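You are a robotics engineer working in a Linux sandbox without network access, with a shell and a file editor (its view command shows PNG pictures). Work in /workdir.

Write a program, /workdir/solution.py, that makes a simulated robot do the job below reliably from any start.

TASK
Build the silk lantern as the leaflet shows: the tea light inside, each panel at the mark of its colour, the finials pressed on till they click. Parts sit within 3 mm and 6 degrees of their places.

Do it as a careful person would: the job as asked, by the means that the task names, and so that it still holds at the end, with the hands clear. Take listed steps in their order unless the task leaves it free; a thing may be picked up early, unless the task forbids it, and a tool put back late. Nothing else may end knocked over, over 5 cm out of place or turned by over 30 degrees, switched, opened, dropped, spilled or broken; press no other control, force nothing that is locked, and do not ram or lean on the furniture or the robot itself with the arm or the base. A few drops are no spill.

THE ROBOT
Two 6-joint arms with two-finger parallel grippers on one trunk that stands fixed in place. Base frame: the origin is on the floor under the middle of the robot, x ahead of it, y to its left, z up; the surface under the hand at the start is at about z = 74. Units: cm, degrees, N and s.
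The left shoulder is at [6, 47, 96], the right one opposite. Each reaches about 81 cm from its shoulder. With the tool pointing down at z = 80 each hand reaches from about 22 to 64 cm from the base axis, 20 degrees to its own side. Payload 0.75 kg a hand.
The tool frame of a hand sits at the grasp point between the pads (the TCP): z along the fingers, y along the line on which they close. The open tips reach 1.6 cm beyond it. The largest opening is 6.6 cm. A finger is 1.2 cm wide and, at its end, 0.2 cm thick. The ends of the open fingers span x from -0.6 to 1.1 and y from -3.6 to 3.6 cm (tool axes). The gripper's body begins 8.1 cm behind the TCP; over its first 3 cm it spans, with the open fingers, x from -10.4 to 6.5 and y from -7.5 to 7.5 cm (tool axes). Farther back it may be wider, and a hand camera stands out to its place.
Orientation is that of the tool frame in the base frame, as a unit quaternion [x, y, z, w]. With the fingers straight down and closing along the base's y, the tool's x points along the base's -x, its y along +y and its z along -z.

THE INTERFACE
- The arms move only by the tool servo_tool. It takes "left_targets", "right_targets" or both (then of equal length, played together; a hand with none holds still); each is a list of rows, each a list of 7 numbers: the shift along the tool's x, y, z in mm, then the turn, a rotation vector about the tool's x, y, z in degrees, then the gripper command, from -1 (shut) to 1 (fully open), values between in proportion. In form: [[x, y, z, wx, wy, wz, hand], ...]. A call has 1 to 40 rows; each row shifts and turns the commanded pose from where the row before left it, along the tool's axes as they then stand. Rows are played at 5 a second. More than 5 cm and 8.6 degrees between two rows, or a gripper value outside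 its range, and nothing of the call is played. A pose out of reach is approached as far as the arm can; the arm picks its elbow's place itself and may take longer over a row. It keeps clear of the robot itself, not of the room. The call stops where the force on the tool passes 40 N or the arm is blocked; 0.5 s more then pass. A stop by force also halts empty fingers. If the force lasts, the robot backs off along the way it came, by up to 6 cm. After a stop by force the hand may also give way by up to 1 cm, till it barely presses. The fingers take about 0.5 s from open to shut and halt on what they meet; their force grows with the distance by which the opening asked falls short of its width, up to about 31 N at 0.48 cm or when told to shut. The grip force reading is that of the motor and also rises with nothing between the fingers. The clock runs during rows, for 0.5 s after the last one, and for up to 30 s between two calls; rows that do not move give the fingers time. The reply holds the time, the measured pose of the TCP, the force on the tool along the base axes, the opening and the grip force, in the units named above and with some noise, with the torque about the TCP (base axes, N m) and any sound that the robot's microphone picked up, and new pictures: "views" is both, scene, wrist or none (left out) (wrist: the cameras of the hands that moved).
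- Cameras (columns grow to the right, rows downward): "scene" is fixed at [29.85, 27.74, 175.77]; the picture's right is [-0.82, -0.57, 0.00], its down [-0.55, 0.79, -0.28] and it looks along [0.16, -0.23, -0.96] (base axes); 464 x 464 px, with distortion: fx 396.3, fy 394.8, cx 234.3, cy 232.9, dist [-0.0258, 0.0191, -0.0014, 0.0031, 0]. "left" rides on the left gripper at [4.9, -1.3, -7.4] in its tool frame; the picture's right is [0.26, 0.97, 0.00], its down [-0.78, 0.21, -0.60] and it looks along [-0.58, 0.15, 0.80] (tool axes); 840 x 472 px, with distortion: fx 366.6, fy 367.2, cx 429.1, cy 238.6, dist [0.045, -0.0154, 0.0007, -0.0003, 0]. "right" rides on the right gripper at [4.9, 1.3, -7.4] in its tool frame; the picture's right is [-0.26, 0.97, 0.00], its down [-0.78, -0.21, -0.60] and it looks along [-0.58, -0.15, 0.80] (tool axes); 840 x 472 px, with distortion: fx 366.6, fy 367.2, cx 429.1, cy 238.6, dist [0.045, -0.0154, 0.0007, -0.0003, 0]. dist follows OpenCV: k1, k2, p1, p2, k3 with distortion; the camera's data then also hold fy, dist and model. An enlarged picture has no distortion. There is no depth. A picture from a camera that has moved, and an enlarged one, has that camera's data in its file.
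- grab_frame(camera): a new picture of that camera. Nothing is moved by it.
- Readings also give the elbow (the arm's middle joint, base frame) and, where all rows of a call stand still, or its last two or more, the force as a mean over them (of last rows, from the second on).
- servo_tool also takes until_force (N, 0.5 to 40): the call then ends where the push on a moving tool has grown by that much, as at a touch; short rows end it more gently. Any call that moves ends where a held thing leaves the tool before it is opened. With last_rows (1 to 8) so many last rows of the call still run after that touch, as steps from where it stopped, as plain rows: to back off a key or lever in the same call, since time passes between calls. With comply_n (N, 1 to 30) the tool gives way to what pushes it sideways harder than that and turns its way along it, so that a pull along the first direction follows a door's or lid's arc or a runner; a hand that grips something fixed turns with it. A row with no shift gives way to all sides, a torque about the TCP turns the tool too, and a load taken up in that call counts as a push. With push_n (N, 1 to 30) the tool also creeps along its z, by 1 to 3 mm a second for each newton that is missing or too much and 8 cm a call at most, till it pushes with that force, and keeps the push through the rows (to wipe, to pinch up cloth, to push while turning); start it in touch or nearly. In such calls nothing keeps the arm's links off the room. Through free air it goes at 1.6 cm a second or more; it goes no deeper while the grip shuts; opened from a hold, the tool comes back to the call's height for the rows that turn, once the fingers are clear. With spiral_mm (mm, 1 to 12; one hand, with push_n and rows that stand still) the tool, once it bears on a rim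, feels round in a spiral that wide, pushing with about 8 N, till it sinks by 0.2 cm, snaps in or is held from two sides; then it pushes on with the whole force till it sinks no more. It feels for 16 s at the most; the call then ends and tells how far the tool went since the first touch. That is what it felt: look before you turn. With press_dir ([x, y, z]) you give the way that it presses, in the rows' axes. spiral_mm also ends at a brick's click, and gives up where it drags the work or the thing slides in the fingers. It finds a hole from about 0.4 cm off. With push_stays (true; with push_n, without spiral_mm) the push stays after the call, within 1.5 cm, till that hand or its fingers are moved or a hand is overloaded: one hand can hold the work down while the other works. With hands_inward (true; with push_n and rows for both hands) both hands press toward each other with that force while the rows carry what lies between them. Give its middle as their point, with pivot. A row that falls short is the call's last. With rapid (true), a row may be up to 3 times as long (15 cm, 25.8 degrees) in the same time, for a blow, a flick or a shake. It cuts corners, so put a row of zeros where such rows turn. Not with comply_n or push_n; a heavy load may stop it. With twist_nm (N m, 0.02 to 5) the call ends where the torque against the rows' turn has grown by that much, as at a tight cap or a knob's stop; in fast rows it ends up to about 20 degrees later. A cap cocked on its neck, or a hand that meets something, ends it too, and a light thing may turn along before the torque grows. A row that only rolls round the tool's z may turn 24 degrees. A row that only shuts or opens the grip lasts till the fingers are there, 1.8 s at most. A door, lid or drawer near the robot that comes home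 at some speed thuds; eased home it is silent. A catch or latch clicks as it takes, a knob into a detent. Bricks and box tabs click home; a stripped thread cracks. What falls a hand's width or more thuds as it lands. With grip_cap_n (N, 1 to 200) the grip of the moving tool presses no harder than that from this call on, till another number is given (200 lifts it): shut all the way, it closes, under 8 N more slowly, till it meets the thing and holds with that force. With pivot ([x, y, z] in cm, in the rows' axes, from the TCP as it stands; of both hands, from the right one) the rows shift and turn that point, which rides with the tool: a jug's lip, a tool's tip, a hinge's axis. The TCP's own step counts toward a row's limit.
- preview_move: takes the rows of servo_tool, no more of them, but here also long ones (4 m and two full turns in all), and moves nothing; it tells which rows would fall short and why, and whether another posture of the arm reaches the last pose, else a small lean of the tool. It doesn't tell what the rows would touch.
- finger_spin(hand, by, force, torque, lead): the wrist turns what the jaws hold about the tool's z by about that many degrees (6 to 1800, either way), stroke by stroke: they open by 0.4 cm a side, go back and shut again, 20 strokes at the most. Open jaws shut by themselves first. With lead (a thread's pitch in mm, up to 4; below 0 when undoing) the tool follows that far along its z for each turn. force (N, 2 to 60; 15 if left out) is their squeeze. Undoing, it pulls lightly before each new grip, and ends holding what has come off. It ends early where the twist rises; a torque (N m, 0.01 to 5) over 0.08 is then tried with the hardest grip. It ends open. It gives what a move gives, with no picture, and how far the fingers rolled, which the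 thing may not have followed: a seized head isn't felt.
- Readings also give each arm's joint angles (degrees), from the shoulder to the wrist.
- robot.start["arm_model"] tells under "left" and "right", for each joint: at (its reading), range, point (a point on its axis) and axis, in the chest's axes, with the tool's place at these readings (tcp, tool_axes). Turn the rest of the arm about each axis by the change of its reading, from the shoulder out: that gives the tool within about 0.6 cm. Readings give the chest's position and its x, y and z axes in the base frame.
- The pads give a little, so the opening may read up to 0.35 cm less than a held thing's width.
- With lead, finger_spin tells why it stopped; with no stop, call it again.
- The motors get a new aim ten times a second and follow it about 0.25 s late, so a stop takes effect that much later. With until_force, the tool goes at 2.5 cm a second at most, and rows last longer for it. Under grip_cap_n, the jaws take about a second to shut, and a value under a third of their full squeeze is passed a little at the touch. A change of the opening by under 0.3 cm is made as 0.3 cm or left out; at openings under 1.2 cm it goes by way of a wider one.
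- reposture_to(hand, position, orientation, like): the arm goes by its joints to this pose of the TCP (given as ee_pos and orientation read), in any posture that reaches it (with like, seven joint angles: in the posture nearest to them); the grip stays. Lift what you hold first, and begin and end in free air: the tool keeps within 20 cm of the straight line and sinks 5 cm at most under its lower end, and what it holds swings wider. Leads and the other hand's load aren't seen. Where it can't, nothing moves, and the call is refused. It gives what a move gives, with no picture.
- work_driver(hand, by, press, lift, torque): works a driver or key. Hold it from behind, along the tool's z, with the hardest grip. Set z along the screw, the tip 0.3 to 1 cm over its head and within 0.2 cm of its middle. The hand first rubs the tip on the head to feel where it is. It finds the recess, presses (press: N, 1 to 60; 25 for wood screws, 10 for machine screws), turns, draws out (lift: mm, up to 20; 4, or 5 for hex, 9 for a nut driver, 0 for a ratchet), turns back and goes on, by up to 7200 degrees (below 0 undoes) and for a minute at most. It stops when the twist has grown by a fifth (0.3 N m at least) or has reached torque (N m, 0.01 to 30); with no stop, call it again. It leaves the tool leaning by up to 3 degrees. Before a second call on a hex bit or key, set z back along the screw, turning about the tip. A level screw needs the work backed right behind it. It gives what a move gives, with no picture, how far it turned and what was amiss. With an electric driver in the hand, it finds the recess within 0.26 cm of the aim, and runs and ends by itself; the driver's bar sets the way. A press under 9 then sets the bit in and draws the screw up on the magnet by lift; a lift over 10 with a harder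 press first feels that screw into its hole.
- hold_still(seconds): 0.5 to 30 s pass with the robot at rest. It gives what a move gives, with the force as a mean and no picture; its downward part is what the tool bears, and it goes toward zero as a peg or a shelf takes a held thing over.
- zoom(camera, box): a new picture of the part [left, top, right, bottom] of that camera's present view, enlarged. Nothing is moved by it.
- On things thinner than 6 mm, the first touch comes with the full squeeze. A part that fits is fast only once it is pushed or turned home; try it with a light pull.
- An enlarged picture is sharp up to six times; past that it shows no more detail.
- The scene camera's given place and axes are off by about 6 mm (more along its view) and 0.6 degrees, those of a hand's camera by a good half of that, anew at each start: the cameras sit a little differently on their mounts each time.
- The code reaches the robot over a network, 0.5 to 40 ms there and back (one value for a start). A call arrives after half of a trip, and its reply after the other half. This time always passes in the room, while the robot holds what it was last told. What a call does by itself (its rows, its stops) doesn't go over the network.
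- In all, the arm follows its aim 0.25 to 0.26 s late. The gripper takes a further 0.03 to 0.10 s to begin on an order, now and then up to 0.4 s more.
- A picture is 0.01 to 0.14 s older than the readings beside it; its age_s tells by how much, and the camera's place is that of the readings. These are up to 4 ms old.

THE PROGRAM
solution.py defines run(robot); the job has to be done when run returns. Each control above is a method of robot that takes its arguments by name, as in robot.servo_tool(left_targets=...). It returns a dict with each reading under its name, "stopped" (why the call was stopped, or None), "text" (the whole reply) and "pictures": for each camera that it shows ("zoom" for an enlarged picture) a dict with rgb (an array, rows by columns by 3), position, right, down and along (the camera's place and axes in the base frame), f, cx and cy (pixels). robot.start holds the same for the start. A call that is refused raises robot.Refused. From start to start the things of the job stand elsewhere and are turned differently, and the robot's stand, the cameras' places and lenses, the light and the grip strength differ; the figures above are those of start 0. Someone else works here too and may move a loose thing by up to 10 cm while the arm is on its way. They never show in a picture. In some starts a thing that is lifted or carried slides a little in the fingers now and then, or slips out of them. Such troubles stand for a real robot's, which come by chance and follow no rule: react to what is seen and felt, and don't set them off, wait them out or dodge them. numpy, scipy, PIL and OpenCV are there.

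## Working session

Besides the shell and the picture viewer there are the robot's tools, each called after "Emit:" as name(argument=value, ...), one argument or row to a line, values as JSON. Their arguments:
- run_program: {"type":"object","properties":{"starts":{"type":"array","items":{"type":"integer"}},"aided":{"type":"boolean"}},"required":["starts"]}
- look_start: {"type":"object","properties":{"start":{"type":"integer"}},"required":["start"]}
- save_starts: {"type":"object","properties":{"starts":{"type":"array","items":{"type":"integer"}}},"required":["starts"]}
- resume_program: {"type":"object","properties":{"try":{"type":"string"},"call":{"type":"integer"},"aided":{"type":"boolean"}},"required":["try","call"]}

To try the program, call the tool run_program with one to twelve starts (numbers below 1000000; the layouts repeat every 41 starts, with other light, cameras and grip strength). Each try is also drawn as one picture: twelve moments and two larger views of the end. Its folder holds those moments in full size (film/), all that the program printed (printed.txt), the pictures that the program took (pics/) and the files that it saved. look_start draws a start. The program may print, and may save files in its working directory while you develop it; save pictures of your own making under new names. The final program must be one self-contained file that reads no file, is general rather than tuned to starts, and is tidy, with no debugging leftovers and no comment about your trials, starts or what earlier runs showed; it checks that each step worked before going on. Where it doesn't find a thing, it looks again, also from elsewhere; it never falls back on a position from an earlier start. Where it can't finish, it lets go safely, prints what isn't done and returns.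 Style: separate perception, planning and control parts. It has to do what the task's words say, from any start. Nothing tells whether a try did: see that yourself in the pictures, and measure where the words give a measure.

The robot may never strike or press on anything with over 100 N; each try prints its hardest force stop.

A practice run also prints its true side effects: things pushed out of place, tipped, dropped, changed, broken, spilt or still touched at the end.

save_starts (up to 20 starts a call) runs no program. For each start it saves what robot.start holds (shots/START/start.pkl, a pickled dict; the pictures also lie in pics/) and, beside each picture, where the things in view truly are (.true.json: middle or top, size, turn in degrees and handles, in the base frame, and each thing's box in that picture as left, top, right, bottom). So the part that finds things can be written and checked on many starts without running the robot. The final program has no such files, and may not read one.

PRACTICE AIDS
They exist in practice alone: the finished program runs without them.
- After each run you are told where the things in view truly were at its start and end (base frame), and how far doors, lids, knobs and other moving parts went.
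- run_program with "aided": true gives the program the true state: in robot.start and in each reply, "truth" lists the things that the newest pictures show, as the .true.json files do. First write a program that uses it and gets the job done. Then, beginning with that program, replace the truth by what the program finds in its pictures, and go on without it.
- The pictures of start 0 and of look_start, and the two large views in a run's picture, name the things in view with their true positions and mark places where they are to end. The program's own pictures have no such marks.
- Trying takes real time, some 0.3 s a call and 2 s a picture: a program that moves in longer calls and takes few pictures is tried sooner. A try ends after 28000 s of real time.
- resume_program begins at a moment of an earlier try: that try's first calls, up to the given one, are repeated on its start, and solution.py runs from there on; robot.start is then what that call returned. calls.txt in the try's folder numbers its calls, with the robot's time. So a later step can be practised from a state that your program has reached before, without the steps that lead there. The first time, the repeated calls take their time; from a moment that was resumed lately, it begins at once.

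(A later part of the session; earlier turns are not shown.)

View /workdir/tmp/sheet.png

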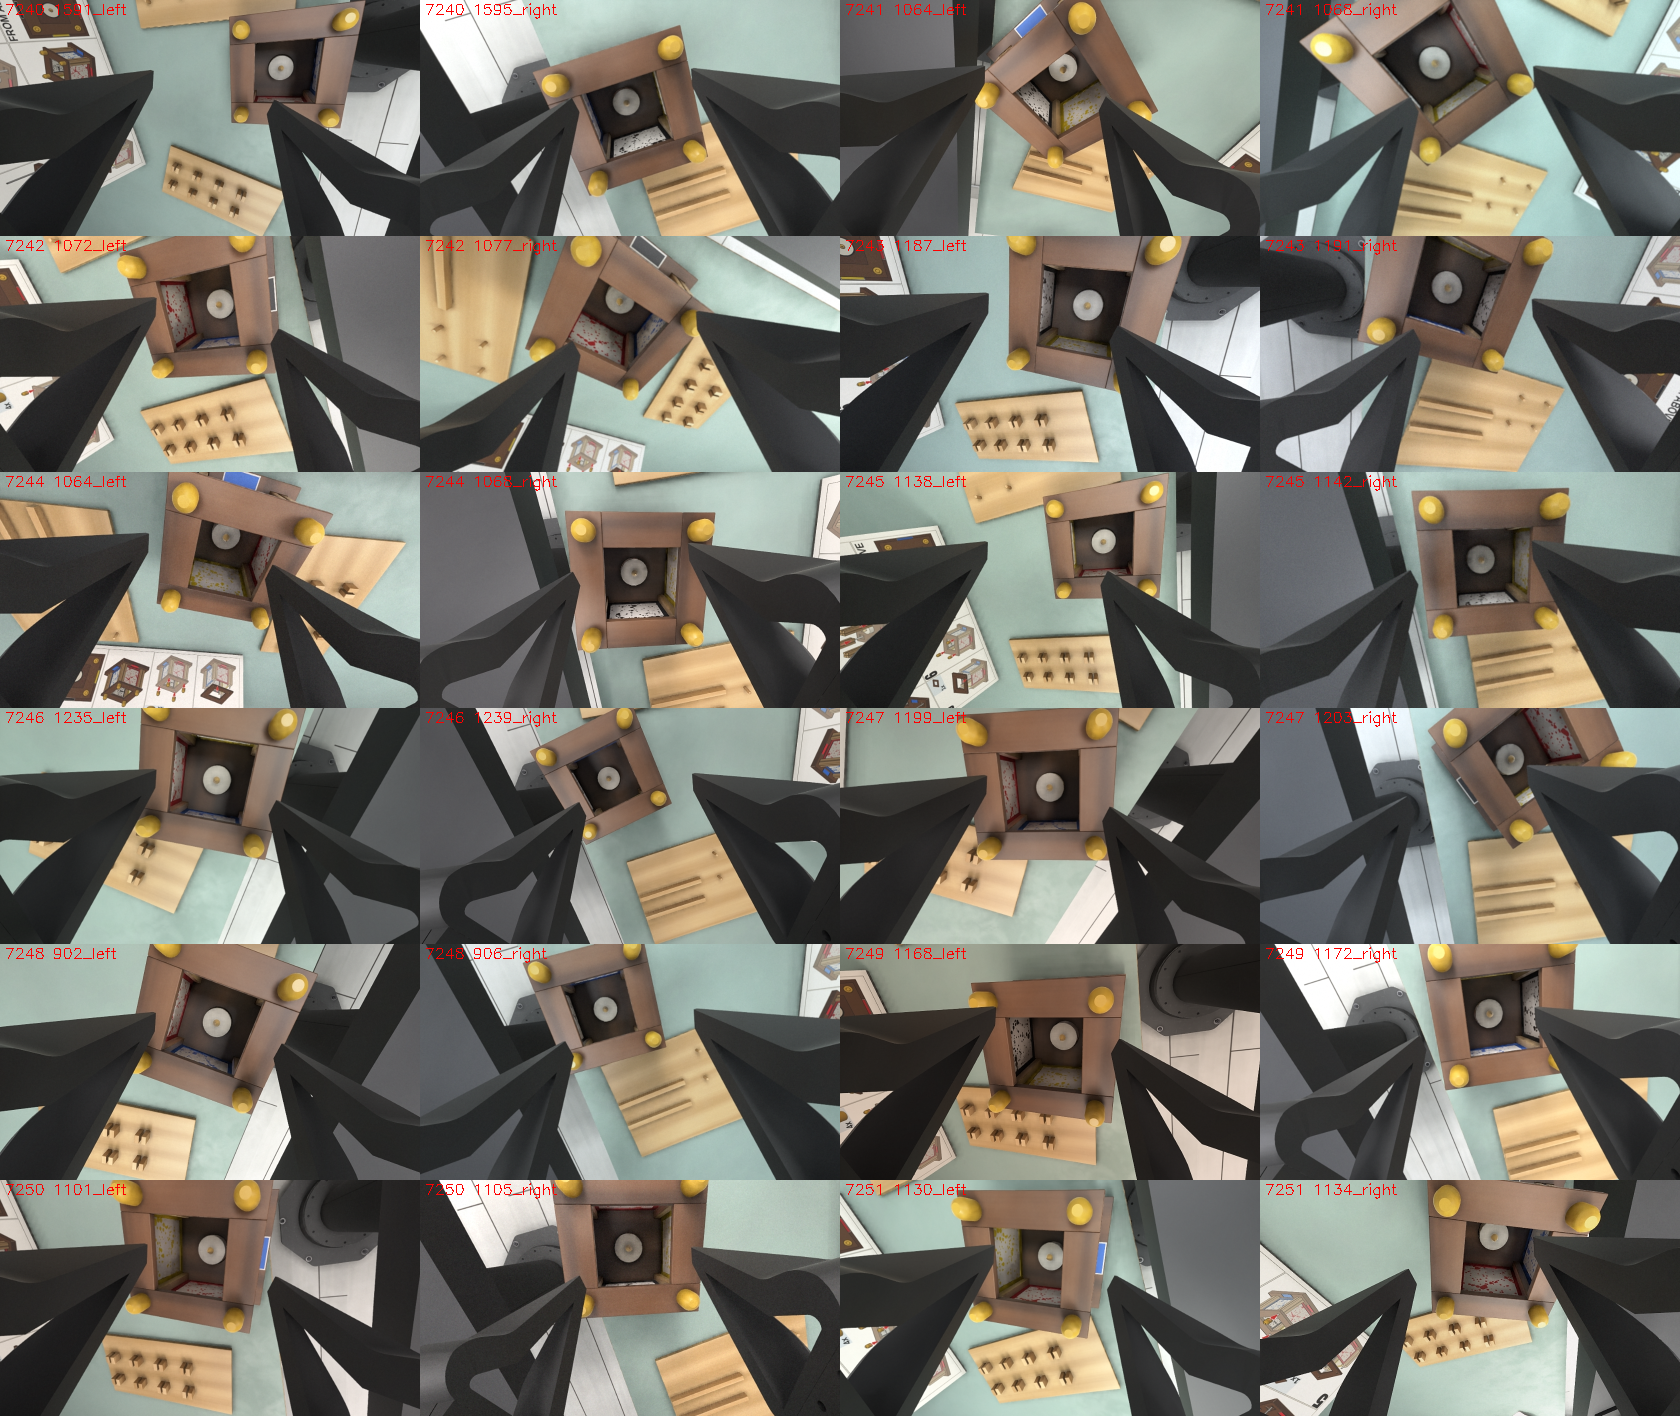

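Emit:
run_program(
  starts=[7252,7253,7254,7255,7256,7257,7258,7259,7260,7261,7262,7263],
)

```text
start 7252: the program ran to its end; ended at 1516 s after 991 calls; force stops 0; side effects: none; picture: runs/054_start7252/film.png
truly, at the start (base frame, cm): lantern base middle [44.1, 11.5, 80.3], turned 4.0 degrees; grooved post middle [56.9, -6.3, 79.5], turned -94.0 degrees; grooved post middle [63.4, -6.8, 79.5], turned -94.0 degrees; grooved post middle [56.5, -12.3, 79.5], turned -94.0 degrees; grooved post middle [63.0, -12.8, 79.5], turned -94.0 degrees; battery tea light middle [40.2, 31.3, 76.7], turned 106.0 degrees; red silk panel middle [50.2, 30.5, 79.3], turned -83.0 degrees; blue silk panel middle [61.2, 31.8, 79.3], turned -83.0 degrees; black silk panel middle [55.7, 31.1, 79.3], turned -83.0 degrees; yellow silk panel middle [44.8, 29.8, 79.3], turned -83.0 degrees; lantern top frame middle [45.1, -12.9, 76.4], turned -94.0 degrees; gold finial middle [56.5, -18.0, 75.8], turned 86.0 degrees; gold finial middle [62.3, -18.5, 75.8], turned 86.0 degrees; gold finial middle [53.9, -27.9, 75.0], turned -42.0 degrees; gold finial middle [61.9, -23.4, 75.8], turned 86.0 degrees; panel board middle [50.4, 30.5, 75.3], turned -83.0 degrees
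truly, at the end (base frame, cm): lantern base middle [37.6, 7.9, 80.3], turned -8.0 degrees; grooved post middle [41.8, 2.3, 80.1], turned -6.0 degrees; grooved post middle [32.0, 3.7, 80.2], turned -8.0 degrees; grooved post middle [43.2, 12.2, 80.2], turned 82.0 degrees; grooved post middle [33.3, 13.6, 80.1], turned -8.0 degrees; battery tea light middle [37.6, 7.9, 77.1], turned 179.0 degrees; red silk panel middle [36.9, 2.9, 80.3], turned -8.0 degrees; blue silk panel middle [42.5, 7.3, 80.3], turned -98.0 degrees; black silk panel middle [38.3, 12.9, 80.3], turned -8.0 degrees; yellow silk panel middle [32.6, 8.6, 80.3], turned 83.0 degrees; lantern top frame middle [37.6, 7.9, 85.3], turned -98.0 degrees; gold finial middle [33.3, 13.5, 86.8], turned 88.0 degrees; gold finial middle [31.9, 3.6, 86.8], turned 134.0 degrees; gold finial middle [43.2, 12.2, 86.8], turned -57.0 degrees; gold finial middle [41.8, 2.3, 86.8], turned 122.0 degrees; panel board middle [50.4, 30.5, 75.3], turned -83.0 degrees
The lantern is built.

start 7253: the program ran to its end; ended at 2132 s after 1482 calls; force stops 0; side effects: none; picture: runs/054_start7253/film.png
truly, at the start (base frame, cm): lantern base middle [57.1, -4.3, 80.3], turned -117.0 degrees; grooved post middle [57.2, -21.3, 79.5], turned -91.0 degrees; grooved post middle [63.7, -21.4, 79.5], turned -91.0 degrees; grooved post middle [57.1, -27.3, 79.5], turned -91.0 degrees; grooved post middle [63.6, -27.4, 79.5], turned -91.0 degrees; battery tea light middle [45.3, 23.3, 76.7], turned -11.0 degrees; red silk panel middle [55.9, 16.7, 79.3], turned -98.0 degrees; blue silk panel middle [66.8, 15.2, 79.3], turned -98.0 degrees; black silk panel middle [61.3, 16.0, 79.3], turned -98.0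 degrees; yellow silk panel middle [50.4, 17.4, 79.3], turned -98.0 degrees; lantern top frame middle [45.8, -28.7, 76.4], turned -91.0 degrees; gold finial middle [57.5, -33.0, 75.8], turned 89.0 degrees; gold finial middle [63.3, -33.1, 75.8], turned 89.0 degrees; gold finial middle [61.9, -42.8, 75.0], turned 161.0 degrees; gold finial middle [69.9, -41.3, 75.0], turned 17.0 degrees; panel board middle [56.0, 16.7, 75.3], turned -98.0 degrees
truly, at the end (base frame, cm): lantern base middle [42.9, 1.1, 80.3], turned -91.0 degrees; grooved post middle [38.0, 6.1, 80.1], turned -1.0 degrees; grooved post middle [47.8, -4.0, 80.1], turned -1.0 degrees; battery tea light middle [42.9, 1.1, 77.1], turned 101.0 degrees; red silk panel middle [37.9, 1.1, 80.3], turned -91.0 degrees; yellow silk panel middle [43.0, 6.1, 80.3], turned 0.0 degrees; lantern top frame middle [42.8, 1.1, 85.3], turned -1.0 degrees; gold finial middle [48.0, 6.0, 86.8], turned 175.0 degrees; gold finial middle [38.0, 6.2, 86.8], turned 130.0 degrees; gold finial middle [47.8, -4.0, 86.8], turned -116.0 degrees; gold finial middle [37.8, -3.8, 86.8], turned 24.0 degrees; post board middle [52.6, -28.7, 75.2], turned -91.0 degrees
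Trouble: no way to bring a tea light to its place
The lantern is built.

start 7254: the program ran to its end; ended at 1574 s after 1085 calls; force stops 0; side effects: none; picture: runs/054_start7254/film.png
truly, at the start (base frame, cm): lantern base middle [54.2, 13.0, 80.3], turned -1.0 degrees; grooved post middle [54.8, -6.4, 79.5], turned -96.0 degrees; grooved post middle [61.3, -7.1, 79.5], turned -96.0 degrees; grooved post middle [54.2, -12.3, 79.5], turned -96.0 degrees; grooved post middle [60.7, -13.0, 79.5], turned -96.0 degrees; battery tea light middle [42.6, 39.0, 76.7], turned 102.0 degrees; red silk panel middle [51.6, 32.5, 79.3], turned -91.0 degrees; blue silk panel middle [62.6, 32.3, 79.3], turned -91.0 degrees; black silk panel middle [57.1, 32.4, 79.3], turned -91.0 degrees; yellow silk panel middle [46.1, 32.6, 79.3], turned -91.0 degrees; lantern top frame middle [42.8, -12.6, 76.4], turned -96.0 degrees; gold finial middle [54.1, -18.1, 75.8], turned 84.0 degrees; gold finial middle [59.8, -18.7, 75.8], turned 84.0 degrees; gold finial middle [56.3, -28.1, 75.0], turned -123.0 degrees; gold finial middle [65.1, -28.4, 75.0], turned 10.0 degrees; panel board middle [51.7, 32.5, 75.3], turned -91.0 degrees
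truly, at the end (base frame, cm): lantern base middle [38.2, 8.8, 80.3], turned -6.0 degrees; grooved post middle [42.6, 3.3, 80.1], turned -96.0 degrees; grooved post middle [32.7, 4.3, 80.2], turned -6.0 degrees; grooved post middle [33.8, 14.3, 80.1], turned -6.0 degrees; battery tea light middle [38.3, 8.7, 77.1], turned -121.0 degrees; red silk panel middle [37.6, 3.8, 80.3], turned -6.0 degrees; blue silk panel middle [43.2, 8.3, 80.3], turned -97.0 degrees; black silk panel middle [38.8, 13.8, 80.3], turned -7.0 degrees; yellow silk panel middle [33.2, 9.4, 80.3], turned -96.0 degrees; lantern top frame middle [38.2, 8.8, 85.3], turned -97.0 degrees; gold finial middle [33.8, 14.3, 86.8], turned 173.0 degrees; gold finial middle [42.6, 3.3, 86.8], turned 103.0 degrees; gold finial middle [43.7, 13.2, 86.8], turned -51.0 degrees; gold finial middle [32.7, 4.3, 86.8], turned 52.0 degrees; panel board middle [51.8, 32.5, 75.3], turned -91.0 degrees
The lantern is built.

start 7255: the program ran to its end; ended at 1499 s after 1021 calls; force stops 0; side effects: none; picture: runs/054_start7255/film.png
truly, at the start (base frame, cm): lantern base middle [57.3, 10.7, 80.3], turned 84.0 degrees; grooved post middle [52.9, -8.5, 79.5], turned -96.0 degrees; grooved post middle [59.3, -9.1, 79.5], turned -96.0 degrees; grooved post middle [52.3, -14.4, 79.5], turned -96.0 degrees; grooved post middle [58.7, -15.1, 79.5], turned -96.0 degrees; battery tea light middle [36.8, 34.2, 76.7], turned 85.0 degrees; red silk panel middle [50.8, 29.8, 79.3], turned -85.0 degrees; blue silk panel middle [61.8, 30.7, 79.3], turned -85.0 degrees; black silk panel middle [56.3, 30.2, 79.3], turned -85.0 degrees; yellow silk panel middle [45.4, 29.3, 79.3], turned -85.0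 degrees; lantern top frame middle [40.9, -14.8, 76.4], turned -96.0 degrees; gold finial middle [50.9, -26.9, 75.8], turned 174.0 degrees; gold finial middle [65.3, -26.0, 75.0], turned 30.0 degrees; panel board middle [51.0, 29.8, 75.3], turned -85.0 degrees
truly, at the end (base frame, cm): lantern base middle [40.0, 8.6, 80.3], turned 68.0 degrees; grooved post middle [46.5, 11.3, 80.2], turned -110.0 degrees; grooved post middle [42.7, 2.0, 80.1], turned -21.0 degrees; battery tea light middle [40.0, 8.6, 77.1], turned -139.0 degrees; red silk panel middle [44.6, 6.6, 80.3], turned 67.0 degrees; blue silk panel middle [41.8, 13.2, 80.3], turned -22.0 degrees; yellow silk panel middle [38.1, 3.9, 80.3], turned 158.0 degrees; lantern top frame middle [40.0, 8.5, 85.3], turned -112.0 degrees; gold finial middle [37.3, 15.1, 86.8], turned -168.0 degrees; gold finial middle [42.7, 2.0, 86.8], turned 125.0 degrees; gold finial middle [46.5, 11.3, 86.8], turned -93.0 degrees; gold finial middle [33.4, 5.8, 86.8], turned 73.0 degrees; panel board middle [51.0, 29.8, 75.3], turned -85.0 degrees; post board middle [47.6, -15.5, 75.2], turned -96.0 degrees
The lantern is built.

start 7256: the program ran to its end; ended at 1581 s after 1054 calls; force stops 0; side effects: none; picture: runs/054_start7256/film.png
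truly, at the start (base frame, cm): lantern base middle [55.5, -3.2, 80.3], turned -1.0 degrees; grooved post middle [52.2, -17.3, 79.5], turned -92.0 degrees; grooved post middle [58.7, -17.6, 79.5], turned -92.0 degrees; grooved post middle [52.0, -23.3, 79.5], turned -92.0 degrees; grooved post middle [58.5, -23.6, 79.5], turned -92.0 degrees; battery tea light middle [35.8, 17.9, 76.4], turned -3.0 degrees; red silk panel middle [50.8, 20.0, 79.3], turned -76.0 degrees; blue silk panel middle [61.5, 22.6, 79.3], turned -76.0 degrees; black silk panel middle [56.1, 21.3, 79.3], turned -76.0 degrees; yellow silk panel middle [45.5, 18.7, 79.3], turned -76.0 degrees; lantern top frame middle [40.6, -24.3, 76.4], turned -92.0 degrees; gold finial middle [52.1, -26.9, 75.8], turned -116.0 degrees; gold finial middle [59.3, -32.0, 75.8], turned -79.0 degrees; gold finial middle [54.1, -35.9, 75.8], turned -108.0 degrees; gold finial middle [60.5, -36.0, 75.8], turned -155.0 degrees; panel board middle [50.9, 20.0, 75.3], turned -76.0 degrees
truly, at the end (base frame, cm): lantern base middle [37.7, -2.9, 80.3], turned -5.0 degrees; grooved post middle [42.3, -8.3, 80.1], turned 176.0 degrees; grooved post middle [32.3, -7.6, 80.1], turned -4.0 degrees; grooved post middle [43.1, 1.6, 80.1], turned 87.0 degrees; grooved post middle [33.1, 2.4, 80.1], turned -94.0 degrees; battery tea light middle [37.6, -2.9, 77.1], turned 49.0 degrees; red silk panel middle [37.3, -7.9, 80.3], turned -4.0 degrees; blue silk panel middle [42.7, -3.3, 80.3], turned -94.0 degrees; black silk panel middle [38.0, 2.0, 80.3], turned -4.0 degrees; lantern top frame middle [37.7, -3.0, 85.3], turned 176.0 degrees; gold finial middle [33.1, 2.4, 86.8], turned -120.0 degrees; gold finial middle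 [42.3, -8.3, 86.8], turned -32.0 degrees; gold finial middle [43.1, 1.6, 86.8], turned -1.0 degrees; gold finial middle [32.3, -7.5, 86.8], turned -45.0 degrees; post board middle [47.4, -24.6, 75.2], turned -92.0 degrees; panel board middle [50.8, 20.2, 75.3], turned -77.0 degrees
Trouble: no way to bring a red panel to its place
The lantern is built.

start 7257: the program ran to its end; ended at 1665 s after 1021 calls; force stops 0; side effects: none; picture: runs/054_start7257/film.png
truly, at the start (base frame, cm): lantern base middle [47.6, -0.8, 80.3], turned -178.0 degrees; grooved post middle [50.7, -18.0, 79.5], turned -92.0 degrees; grooved post middle [57.2, -18.2, 79.5], turned -92.0 degrees; grooved post middle [50.5, -24.0, 79.5], turned -92.0 degrees; grooved post middle [57.0, -24.2, 79.5], turned -92.0 degrees; battery tea light middle [30.7, 17.6, 76.4], turned 99.0 degrees; red silk panel middle [45.8, 25.4, 79.3], turned -89.0 degrees; blue silk panel middle [56.8, 25.6, 79.3], turned -89.0 degrees; black silk panel middle [51.3, 25.5, 79.3], turned -89.0 degrees; yellow silk panel middle [40.3, 25.3, 79.3], turned -89.0 degrees; lantern top frame middle [39.1, -25.1, 76.4], turned -92.0 degrees; gold finial middle [52.0, -28.4, 75.8], turned 79.0 degrees; gold finial middle [56.6, -29.9, 75.8], turned 88.0 degrees; gold finial middle [52.6, -35.8, 75.8], turned -164.0 degrees; gold finial middle [60.7, -35.8, 74.9], turned -90.0 degrees; panel board middle [45.9, 25.4, 75.3], turned -89.0 degrees
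truly, at the end (base frame, cm): lantern base middle [32.9, 5.7, 80.3], turned -167.0 degrees; grooved post middle [26.8, 9.3, 80.1], turned 13.0 degrees; grooved post middle [36.6, 11.7, 80.1], turned -77.0 degrees; battery tea light middle [32.8, 5.7, 77.1], turned -149.0 degrees; red silk panel middle [31.7, 10.5, 80.3], turned 13.0 degrees; black silk panel middle [34.1, 0.8, 80.3], turned 13.0 degrees; yellow silk panel middle [37.8, 6.8, 80.3], turned -76.0 degrees; lantern top frame middle [32.8, 5.6, 85.3], turned -167.0 degrees; gold finial middle [38.9, 2.0, 86.8], turned 127.0 degrees; gold finial middle [26.8, 9.4, 86.8], turned 119.0 degrees; gold finial middle [36.6, 11.7, 86.8], turned 173.0 degrees; gold finial middle [29.2, -0.3, 86.8], turned -21.0 degrees; post board middle [45.8, -25.4, 75.2], turned -92.0 degrees; panel board middle [45.9, 25.4, 75.3], turned -89.0 degrees
The lantern is built.

start 7258: the program ran to its end; ended at 1677 s after 1197 calls; force stops 0; side effects: none; picture: runs/054_start7258/film.png
truly, at the start (base frame, cm): lantern base middle [46.9, 1.7, 80.3], turned -154.0 degrees; grooved post middle [48.5, -19.7, 79.5], turned -80.0 degrees; grooved post middle [54.8, -18.5, 79.5], turned -80.0 degrees; grooved post middle [49.5, -25.6, 79.5], turned -80.0 degrees; grooved post middle [55.9, -24.4, 79.5], turned -80.0 degrees; battery tea light middle [29.7, 29.4, 76.4], turned 164.0 degrees; red silk panel middle [44.9, 22.5, 79.3], turned -90.0 degrees; blue silk panel middle [55.9, 22.5, 79.3], turned -90.0 degrees; black silk panel middle [50.4, 22.5, 79.3], turned -90.0 degrees; yellow silk panel middle [39.4, 22.5, 79.3], turned -90.0 degrees; lantern top frame middle [38.7, -29.1, 76.4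], turned -80.0 degrees; gold finial middle [51.0, -31.1, 75.8], turned 100.0 degrees; gold finial middle [54.8, -30.3, 75.8], turned -107.0 degrees; gold finial middle [51.9, -36.0, 75.8], turned 100.0 degrees; gold finial middle [60.2, -38.0, 74.9], turned 9.0 degrees; panel board middle [45.0, 22.5, 75.3], turned -90.0 degrees
truly, at the end (base frame, cm): lantern base middle [33.7, 0.5, 80.3], turned 161.0 degrees; grooved post middle [27.4, -2.6, 80.2], turned 160.0 degrees; grooved post middle [40.1, 3.6, 80.2], turned -110.0 degrees; grooved post middle [36.8, -5.9, 80.1], turned 161.0 degrees; battery tea light middle [33.7, 0.6, 77.1], turned 152.0 degrees; red silk panel middle [35.3, 5.2, 80.3], turned 162.0 degrees; black silk panel middle [32.1, -4.3, 80.3], turned -19.0 degrees; yellow silk panel middle [38.4, -1.2, 80.3], turned 71.0 degrees; lantern top frame middle [33.7, 0.5, 85.3], turned 161.0 degrees; gold finial middle [30.6, 6.9, 86.8], turned 88.0 degrees; gold finial middle [36.8, -5.8, 86.8], turned -46.0 degrees; gold finial middle [40.0, 3.6, 86.8], turned -144.0 degrees; gold finial middle [27.4, -2.6, 86.8], turned -155.0 degrees; post board middle [45.4, -27.8, 75.2], turned -80.0 degrees; panel board middle [44.9, 22.5, 75.3], turned -90.0 degrees
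The lantern is built.

start 7259: the program ran to its end; ended at 1594 s after 1187 calls; force stops 0; side effects: none; picture: runs/054_start7259/film.png
truly, at the start (base frame, cm): lantern base middle [46.8, 5.8, 80.3], turned 14.0 degrees; grooved post middle [47.3, -11.4, 79.5], turned -89.0 degrees; grooved post middle [53.8, -11.3, 79.5], turned -89.0 degrees; grooved post middle [47.4, -17.4, 79.5], turned -89.0 degrees; grooved post middle [53.9, -17.3, 79.5], turned -89.0 degrees; battery tea light middle [32.4, 24.2, 76.7], turned -149.0 degrees; red silk panel middle [46.0, 25.7, 79.3], turned -83.0 degrees; blue silk panel middle [56.9, 27.1, 79.3], turned -83.0 degrees; black silk panel middle [51.5, 26.4, 79.3], turned -83.0 degrees; yellow silk panel middle [40.6, 25.0, 79.3], turned -83.0 degrees; lantern top frame middle [36.1, -19.0, 76.4], turned -89.0 degrees; gold finial middle [48.0, -23.1, 75.8], turned 91.0 degrees; gold finial middle [55.9, -21.1, 75.8], turned 38.0 degrees; gold finial middle [51.5, -33.2, 75.0], turned 66.0 degrees; gold finial middle [53.8, -28.0, 75.8], turned 91.0 degrees; post board middle [42.9, -18.9, 75.2], turned -89.0 degrees
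truly, at the end (base frame, cm): lantern base middle [35.3, 1.9, 80.3], turned -17.0 degrees; grooved post middle [31.9, 8.2, 80.1], turned -108.0 degrees; grooved post middle [41.5, 5.2, 80.1], turned -107.0 degrees; grooved post middle [38.5, -4.3, 80.1], turned -17.0 degrees; battery tea light middle [35.2, 1.9, 77.1], turned 2.0 degrees; red silk panel middle [33.8, -2.9, 80.3], turned 163.0 degrees; blue silk panel middle [40.0, 0.5, 80.3], turned -107.0 degrees; black silk panel middle [36.7, 6.6, 80.3], turned -17.0 degrees; lantern top frame middle [35.3, 1.9, 85.3], turned 163.0 degrees; gold finial middle [41.5, 5.2, 86.8], turned 171.0 degrees; gold finial middle [29.0, -1.4, 86.8], turned 89.0 degrees; gold finial middle [31.9, 8.1, 86.8], turned 39.0 degrees; gold finial middle [38.6, -4.3, 86.8], turned 127.0 degrees; panel board middle [45.9, 25.7, 75.3], turned -83.0 degrees; post board middle [42.9, -18.9, 75.2], turned -89.0 degrees
The lantern is built.

start 7260: the program ran to its end; ended at 1509 s after 1034 calls; force stops 0; side effects: none; picture: runs/054_start7260/film.png
truly, at the start (base frame, cm): lantern base middle [33.4, 12.6, 80.3], turned 87.0 degrees; grooved post middle [44.5, -8.0, 79.5], turned -90.0 degrees; grooved post middle [51.0, -8.0, 79.5], turned -90.0 degrees; grooved post middle [44.5, -14.0, 79.5], turned -90.0 degrees; grooved post middle [51.0, -14.0, 79.5], turned -90.0 degrees; battery tea light middle [29.8, 25.3, 76.7], turned 8.0 degrees; red silk panel middle [41.7, 33.2, 79.3], turned -82.0 degrees; blue silk panel middle [52.6, 34.6, 79.3], turned -82.0 degrees; black silk panel middle [47.2, 33.9, 79.3], turned -82.0 degrees; yellow silk panel middle [36.3, 32.5, 79.3], turned -82.0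 degrees; lantern top frame middle [33.2, -15.5, 76.4], turned -90.0 degrees; gold finial middle [45.8, -17.8, 75.8], turned -111.0 degrees; gold finial middle [50.8, -19.7, 75.8], turned 90.0 degrees; gold finial middle [46.1, -23.6, 75.8], turned -103.0 degrees; gold finial middle [50.0, -28.0, 75.0], turned 157.0 degrees; post board middle [40.0, -15.5, 75.2], turned -90.0 degrees
truly, at the end (base frame, cm): lantern base middle [26.9, 5.1, 80.3], turned 97.0 degrees; grooved post middle [31.3, 10.6, 80.1], turned 6.0 degrees; grooved post middle [22.6, -0.5, 80.1], turned -82.0 degrees; grooved post middle [32.5, 0.8, 80.1], turned -82.0 degrees; grooved post middle [21.4, 9.4, 80.1], turned 8.0 degrees; battery tea light middle [26.9, 5.1, 77.1], turned 9.0 degrees; red silk panel middle [31.9, 5.7, 80.3], turned 97.0 degrees; blue silk panel middle [26.3, 10.0, 80.3], turned -174.0 degrees; yellow silk panel middle [27.6, 0.1, 80.3], turned -173.0 degrees; lantern top frame middle [26.9, 5.1, 85.3], turned -173.0 degrees; gold finial middle [32.5, 0.7, 86.8], turned -149.0 degrees; gold finial middle [21.4, 9.4, 86.8], turned 137.0 degrees; gold finial middle [31.3, 10.7, 86.8], turned 0.0 degrees; gold finial middle [22.6, -0.5, 86.8], turned -69.0 degrees; panel board middle [41.7, 33.2, 75.3], turned -82.0 degrees; post board middle [40.0, -15.5, 75.2], turned -90.0 degrees
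The lantern is built.

start 7261: the program ran to its end; ended at 1504 s after 995 calls; force stops 0; side effects: none; picture: runs/054_start7261/film.png
truly, at the start (base frame, cm): lantern base middle [50.4, -2.0, 80.3], turned 92.0 degrees; grooved post middle [48.2, -23.8, 79.5], turned -92.0 degrees; grooved post middle [54.7, -24.0, 79.5], turned -92.0 degrees; grooved post middle [48.1, -29.8, 79.5], turned -92.0 degrees; grooved post middle [54.6, -30.0, 79.5], turned -92.0 degrees; battery tea light middle [35.0, 16.5, 76.7], turned -141.0 degrees; red silk panel middle [46.2, 20.1, 79.3], turned -100.0 degrees; blue silk panel middle [57.1, 18.3, 79.3], turned -100.0 degrees; black silk panel middle [51.7, 19.2, 79.3], turned -100.0 degrees; yellow silk panel middle [40.8, 21.0, 79.3], turned -100.0 degrees; lantern top frame middle [36.7, -31.0, 76.4], turned -92.0 degrees; gold finial middle [48.4, -35.5, 75.8], turned 88.0 degrees; gold finial middle [54.2, -35.7, 75.8], turned 88.0 degrees; gold finial middle [48.2, -40.5, 75.8], turned 88.0 degrees; gold finial middle [54.9, -42.4, 75.8], turned 32.0 degrees; post board middle [43.5, -31.2, 75.2], turned -92.0 degrees
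truly, at the end (base frame, cm): lantern base middle [34.5, 2.2, 80.3], turned 106.0 degrees; grooved post middle [28.3, 5.6, 80.1], turned 16.0 degrees; grooved post middle [31.1, -3.9, 80.1], turned -164.0 degrees; grooved post middle [37.9, 8.5, 80.1], turned -73.0 degrees; grooved post middle [40.7, -1.1, 80.1], turned -164.0 degrees; battery tea light middle [34.5, 2.2, 77.1], turned 94.0 degrees; red silk panel middle [39.3, 3.6, 80.3], turned -74.0 degrees; blue silk panel middle [33.1, 7.1, 80.3], turned 17.0 degrees; black silk panel middle [29.7, 0.9, 80.3], turned -74.0 degrees; yellow silk panel middle [35.9, -2.5, 80.3], turned -164.0 degrees; lantern top frame middle [34.5, 2.2, 85.3], turned 106.0 degrees; gold finial middle [40.7, -1.2, 86.8], turned 30.0 degrees; gold finial middle [31.1, -4.0, 86.8], turned 171.0 degrees; gold finial middle [37.9, 8.4, 86.8], turned -131.0 degrees; gold finial middle [28.3, 5.6, 86.8], turned 126.0 degrees; post board middle [43.5, -31.2, 75.2], turned -92.0 degrees
The lantern is built.

start 7262: the program ran to its end; ended at 2163 s after 1460 calls; force stops 0; side effects: none; picture: runs/054_start7262/film.png
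truly, at the start (base frame, cm): lantern base middle [44.1, 13.0, 80.3], turned 78.0 degrees; grooved post middle [46.3, -3.1, 79.5], turned -89.0 degrees; grooved post middle [52.7, -3.0, 79.5], turned -89.0 degrees; grooved post middle [46.4, -9.1, 79.5], turned -89.0 degrees; grooved post middle [52.9, -9.0, 79.5], turned -89.0 degrees; battery tea light middle [30.8, 24.5, 76.4], turned 82.0 degrees; red silk panel middle [40.3, 32.8, 79.3], turned -92.0 degrees; blue silk panel middle [51.3, 32.5, 79.3], turned -92.0 degrees; black silk panel middle [45.8, 32.7, 79.3], turned -92.0 degrees; yellow silk panel middle [34.8, 33.0, 79.3], turned -92.0 degrees; lantern top frame middle [35.1, -10.9, 76.4], turned -89.0 degrees; gold finial middle [45.8, -13.7, 75.8], turned -118.0 degrees; gold finial middle [50.4, -13.0, 75.8], turned -43.0 degrees; gold finial middle [47.2, -19.8, 75.8], turned 91.0 degrees; gold finial middle [49.7, -28.0, 75.0], turned -123.0 degrees; panel board middle [40.4, 32.8, 75.3], turned -92.0 degrees
truly, at the end (base frame, cm): lantern base middle [30.9, 10.0, 80.3], turned 115.0 degrees; grooved post middle [33.4, 16.6, 80.1], turned -155.0 degrees; grooved post middle [28.5, 3.3, 80.1], turned 25.0 degrees; grooved post middle [24.3, 12.3, 80.2], turned -65.0 degrees; grooved post middle [37.6, 7.6, 80.2], turned -65.0 degrees; battery tea light middle [31.0, 10.0, 77.1], turned -133.0 degrees; red silk panel middle [35.4, 12.1, 80.3], turned -65.0 degrees; blue silk panel middle [28.8, 14.4, 80.3], turned -154.0 degrees; black silk panel middle [26.4, 7.9, 80.3], turned 115.0 degrees; yellow silk panel middle [33.0, 5.5, 80.3], turned -155.0 degrees; lantern top frame middle [30.9, 10.0, 85.3], turned -155.0 degrees; gold finial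 middle [37.6, 7.6, 86.8], turned -49.0 degrees; gold finial middle [24.3, 12.4, 86.8], turned 31.0 degrees; gold finial middle [28.5, 3.3, 86.8], turned -105.0 degrees; gold finial middle [33.3, 16.6, 86.8], turned -5.0 degrees; panel board middle [40.3, 32.6, 75.3], turned -92.0 degrees
Trouble: the part has met something
Trouble: the finial is not where it was
The lantern is built.

start 7263: the program ran to its end; ended at 1537 s after 995 calls; force stops 0; side effects: none; picture: runs/054_start7263/film.png
truly, at the start (base frame, cm): lantern base middle [45.2, 5.6, 80.3], turned -119.0 degrees; grooved post middle [48.9, -12.0, 79.5], turned -90.0 degrees; grooved post middle [55.4, -12.0, 79.5], turned -90.0 degrees; grooved post middle [48.9, -18.0, 79.5], turned -90.0 degrees; grooved post middle [55.4, -18.0, 79.5], turned -90.0 degrees; battery tea light middle [30.5, 22.9, 76.5], turned -156.0 degrees; red silk panel middle [45.3, 26.7, 79.3], turned -90.0 degrees; blue silk panel middle [56.3, 26.7, 79.3], turned -90.0 degrees; black silk panel middle [50.8, 26.7, 79.3], turned -90.0 degrees; yellow silk panel middle [39.8, 26.6, 79.3], turned -90.0 degrees; lantern top frame middle [37.6, -19.4, 76.4], turned -90.0 degrees; gold finial middle [46.8, -23.2, 75.8], turned 49.0 degrees; gold finial middle [53.2, -22.8, 75.8], turned -98.0 degrees; gold finial middle [47.6, -33.2, 74.9], turned 155.0 degrees; gold finial middle [60.4, -29.8, 75.0], turned -53.0 degrees; panel board middle [45.4, 26.7, 75.3], turned -90.0 degrees
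truly, at the end (base frame, cm): lantern base middle [34.1, 5.2, 80.3], turned -79.0 degrees; grooved post middle [39.9, 1.2, 80.1], turned -79.0 degrees; grooved post middle [38.0, 11.0, 80.1], turned -169.0 degrees; battery tea light middle [34.0, 5.2, 77.1], turned -42.0 degrees; black silk panel middle [39.0, 6.1, 80.3], turned -79.0 degrees; yellow silk panel middle [33.1, 10.1, 80.3], turned -170.0 degrees; lantern top frame middle [34.0, 5.2, 85.3], turned -169.0 degrees; gold finial middle [38.0, 11.0, 86.8], turned 9.0 degrees; gold finial middle [39.9, 1.2, 86.8], turned -108.0 degrees; gold finial middle [30.1, -0.7, 86.8], turned 55.0 degrees; gold finial middle [28.2, 9.2, 86.8], turned 5.0 degrees; panel board middle [45.4, 26.7, 75.3], turned -90.0 degrees; post board middle [44.4, -19.5, 75.2], turned -90.0 degrees
The lantern is built.
```

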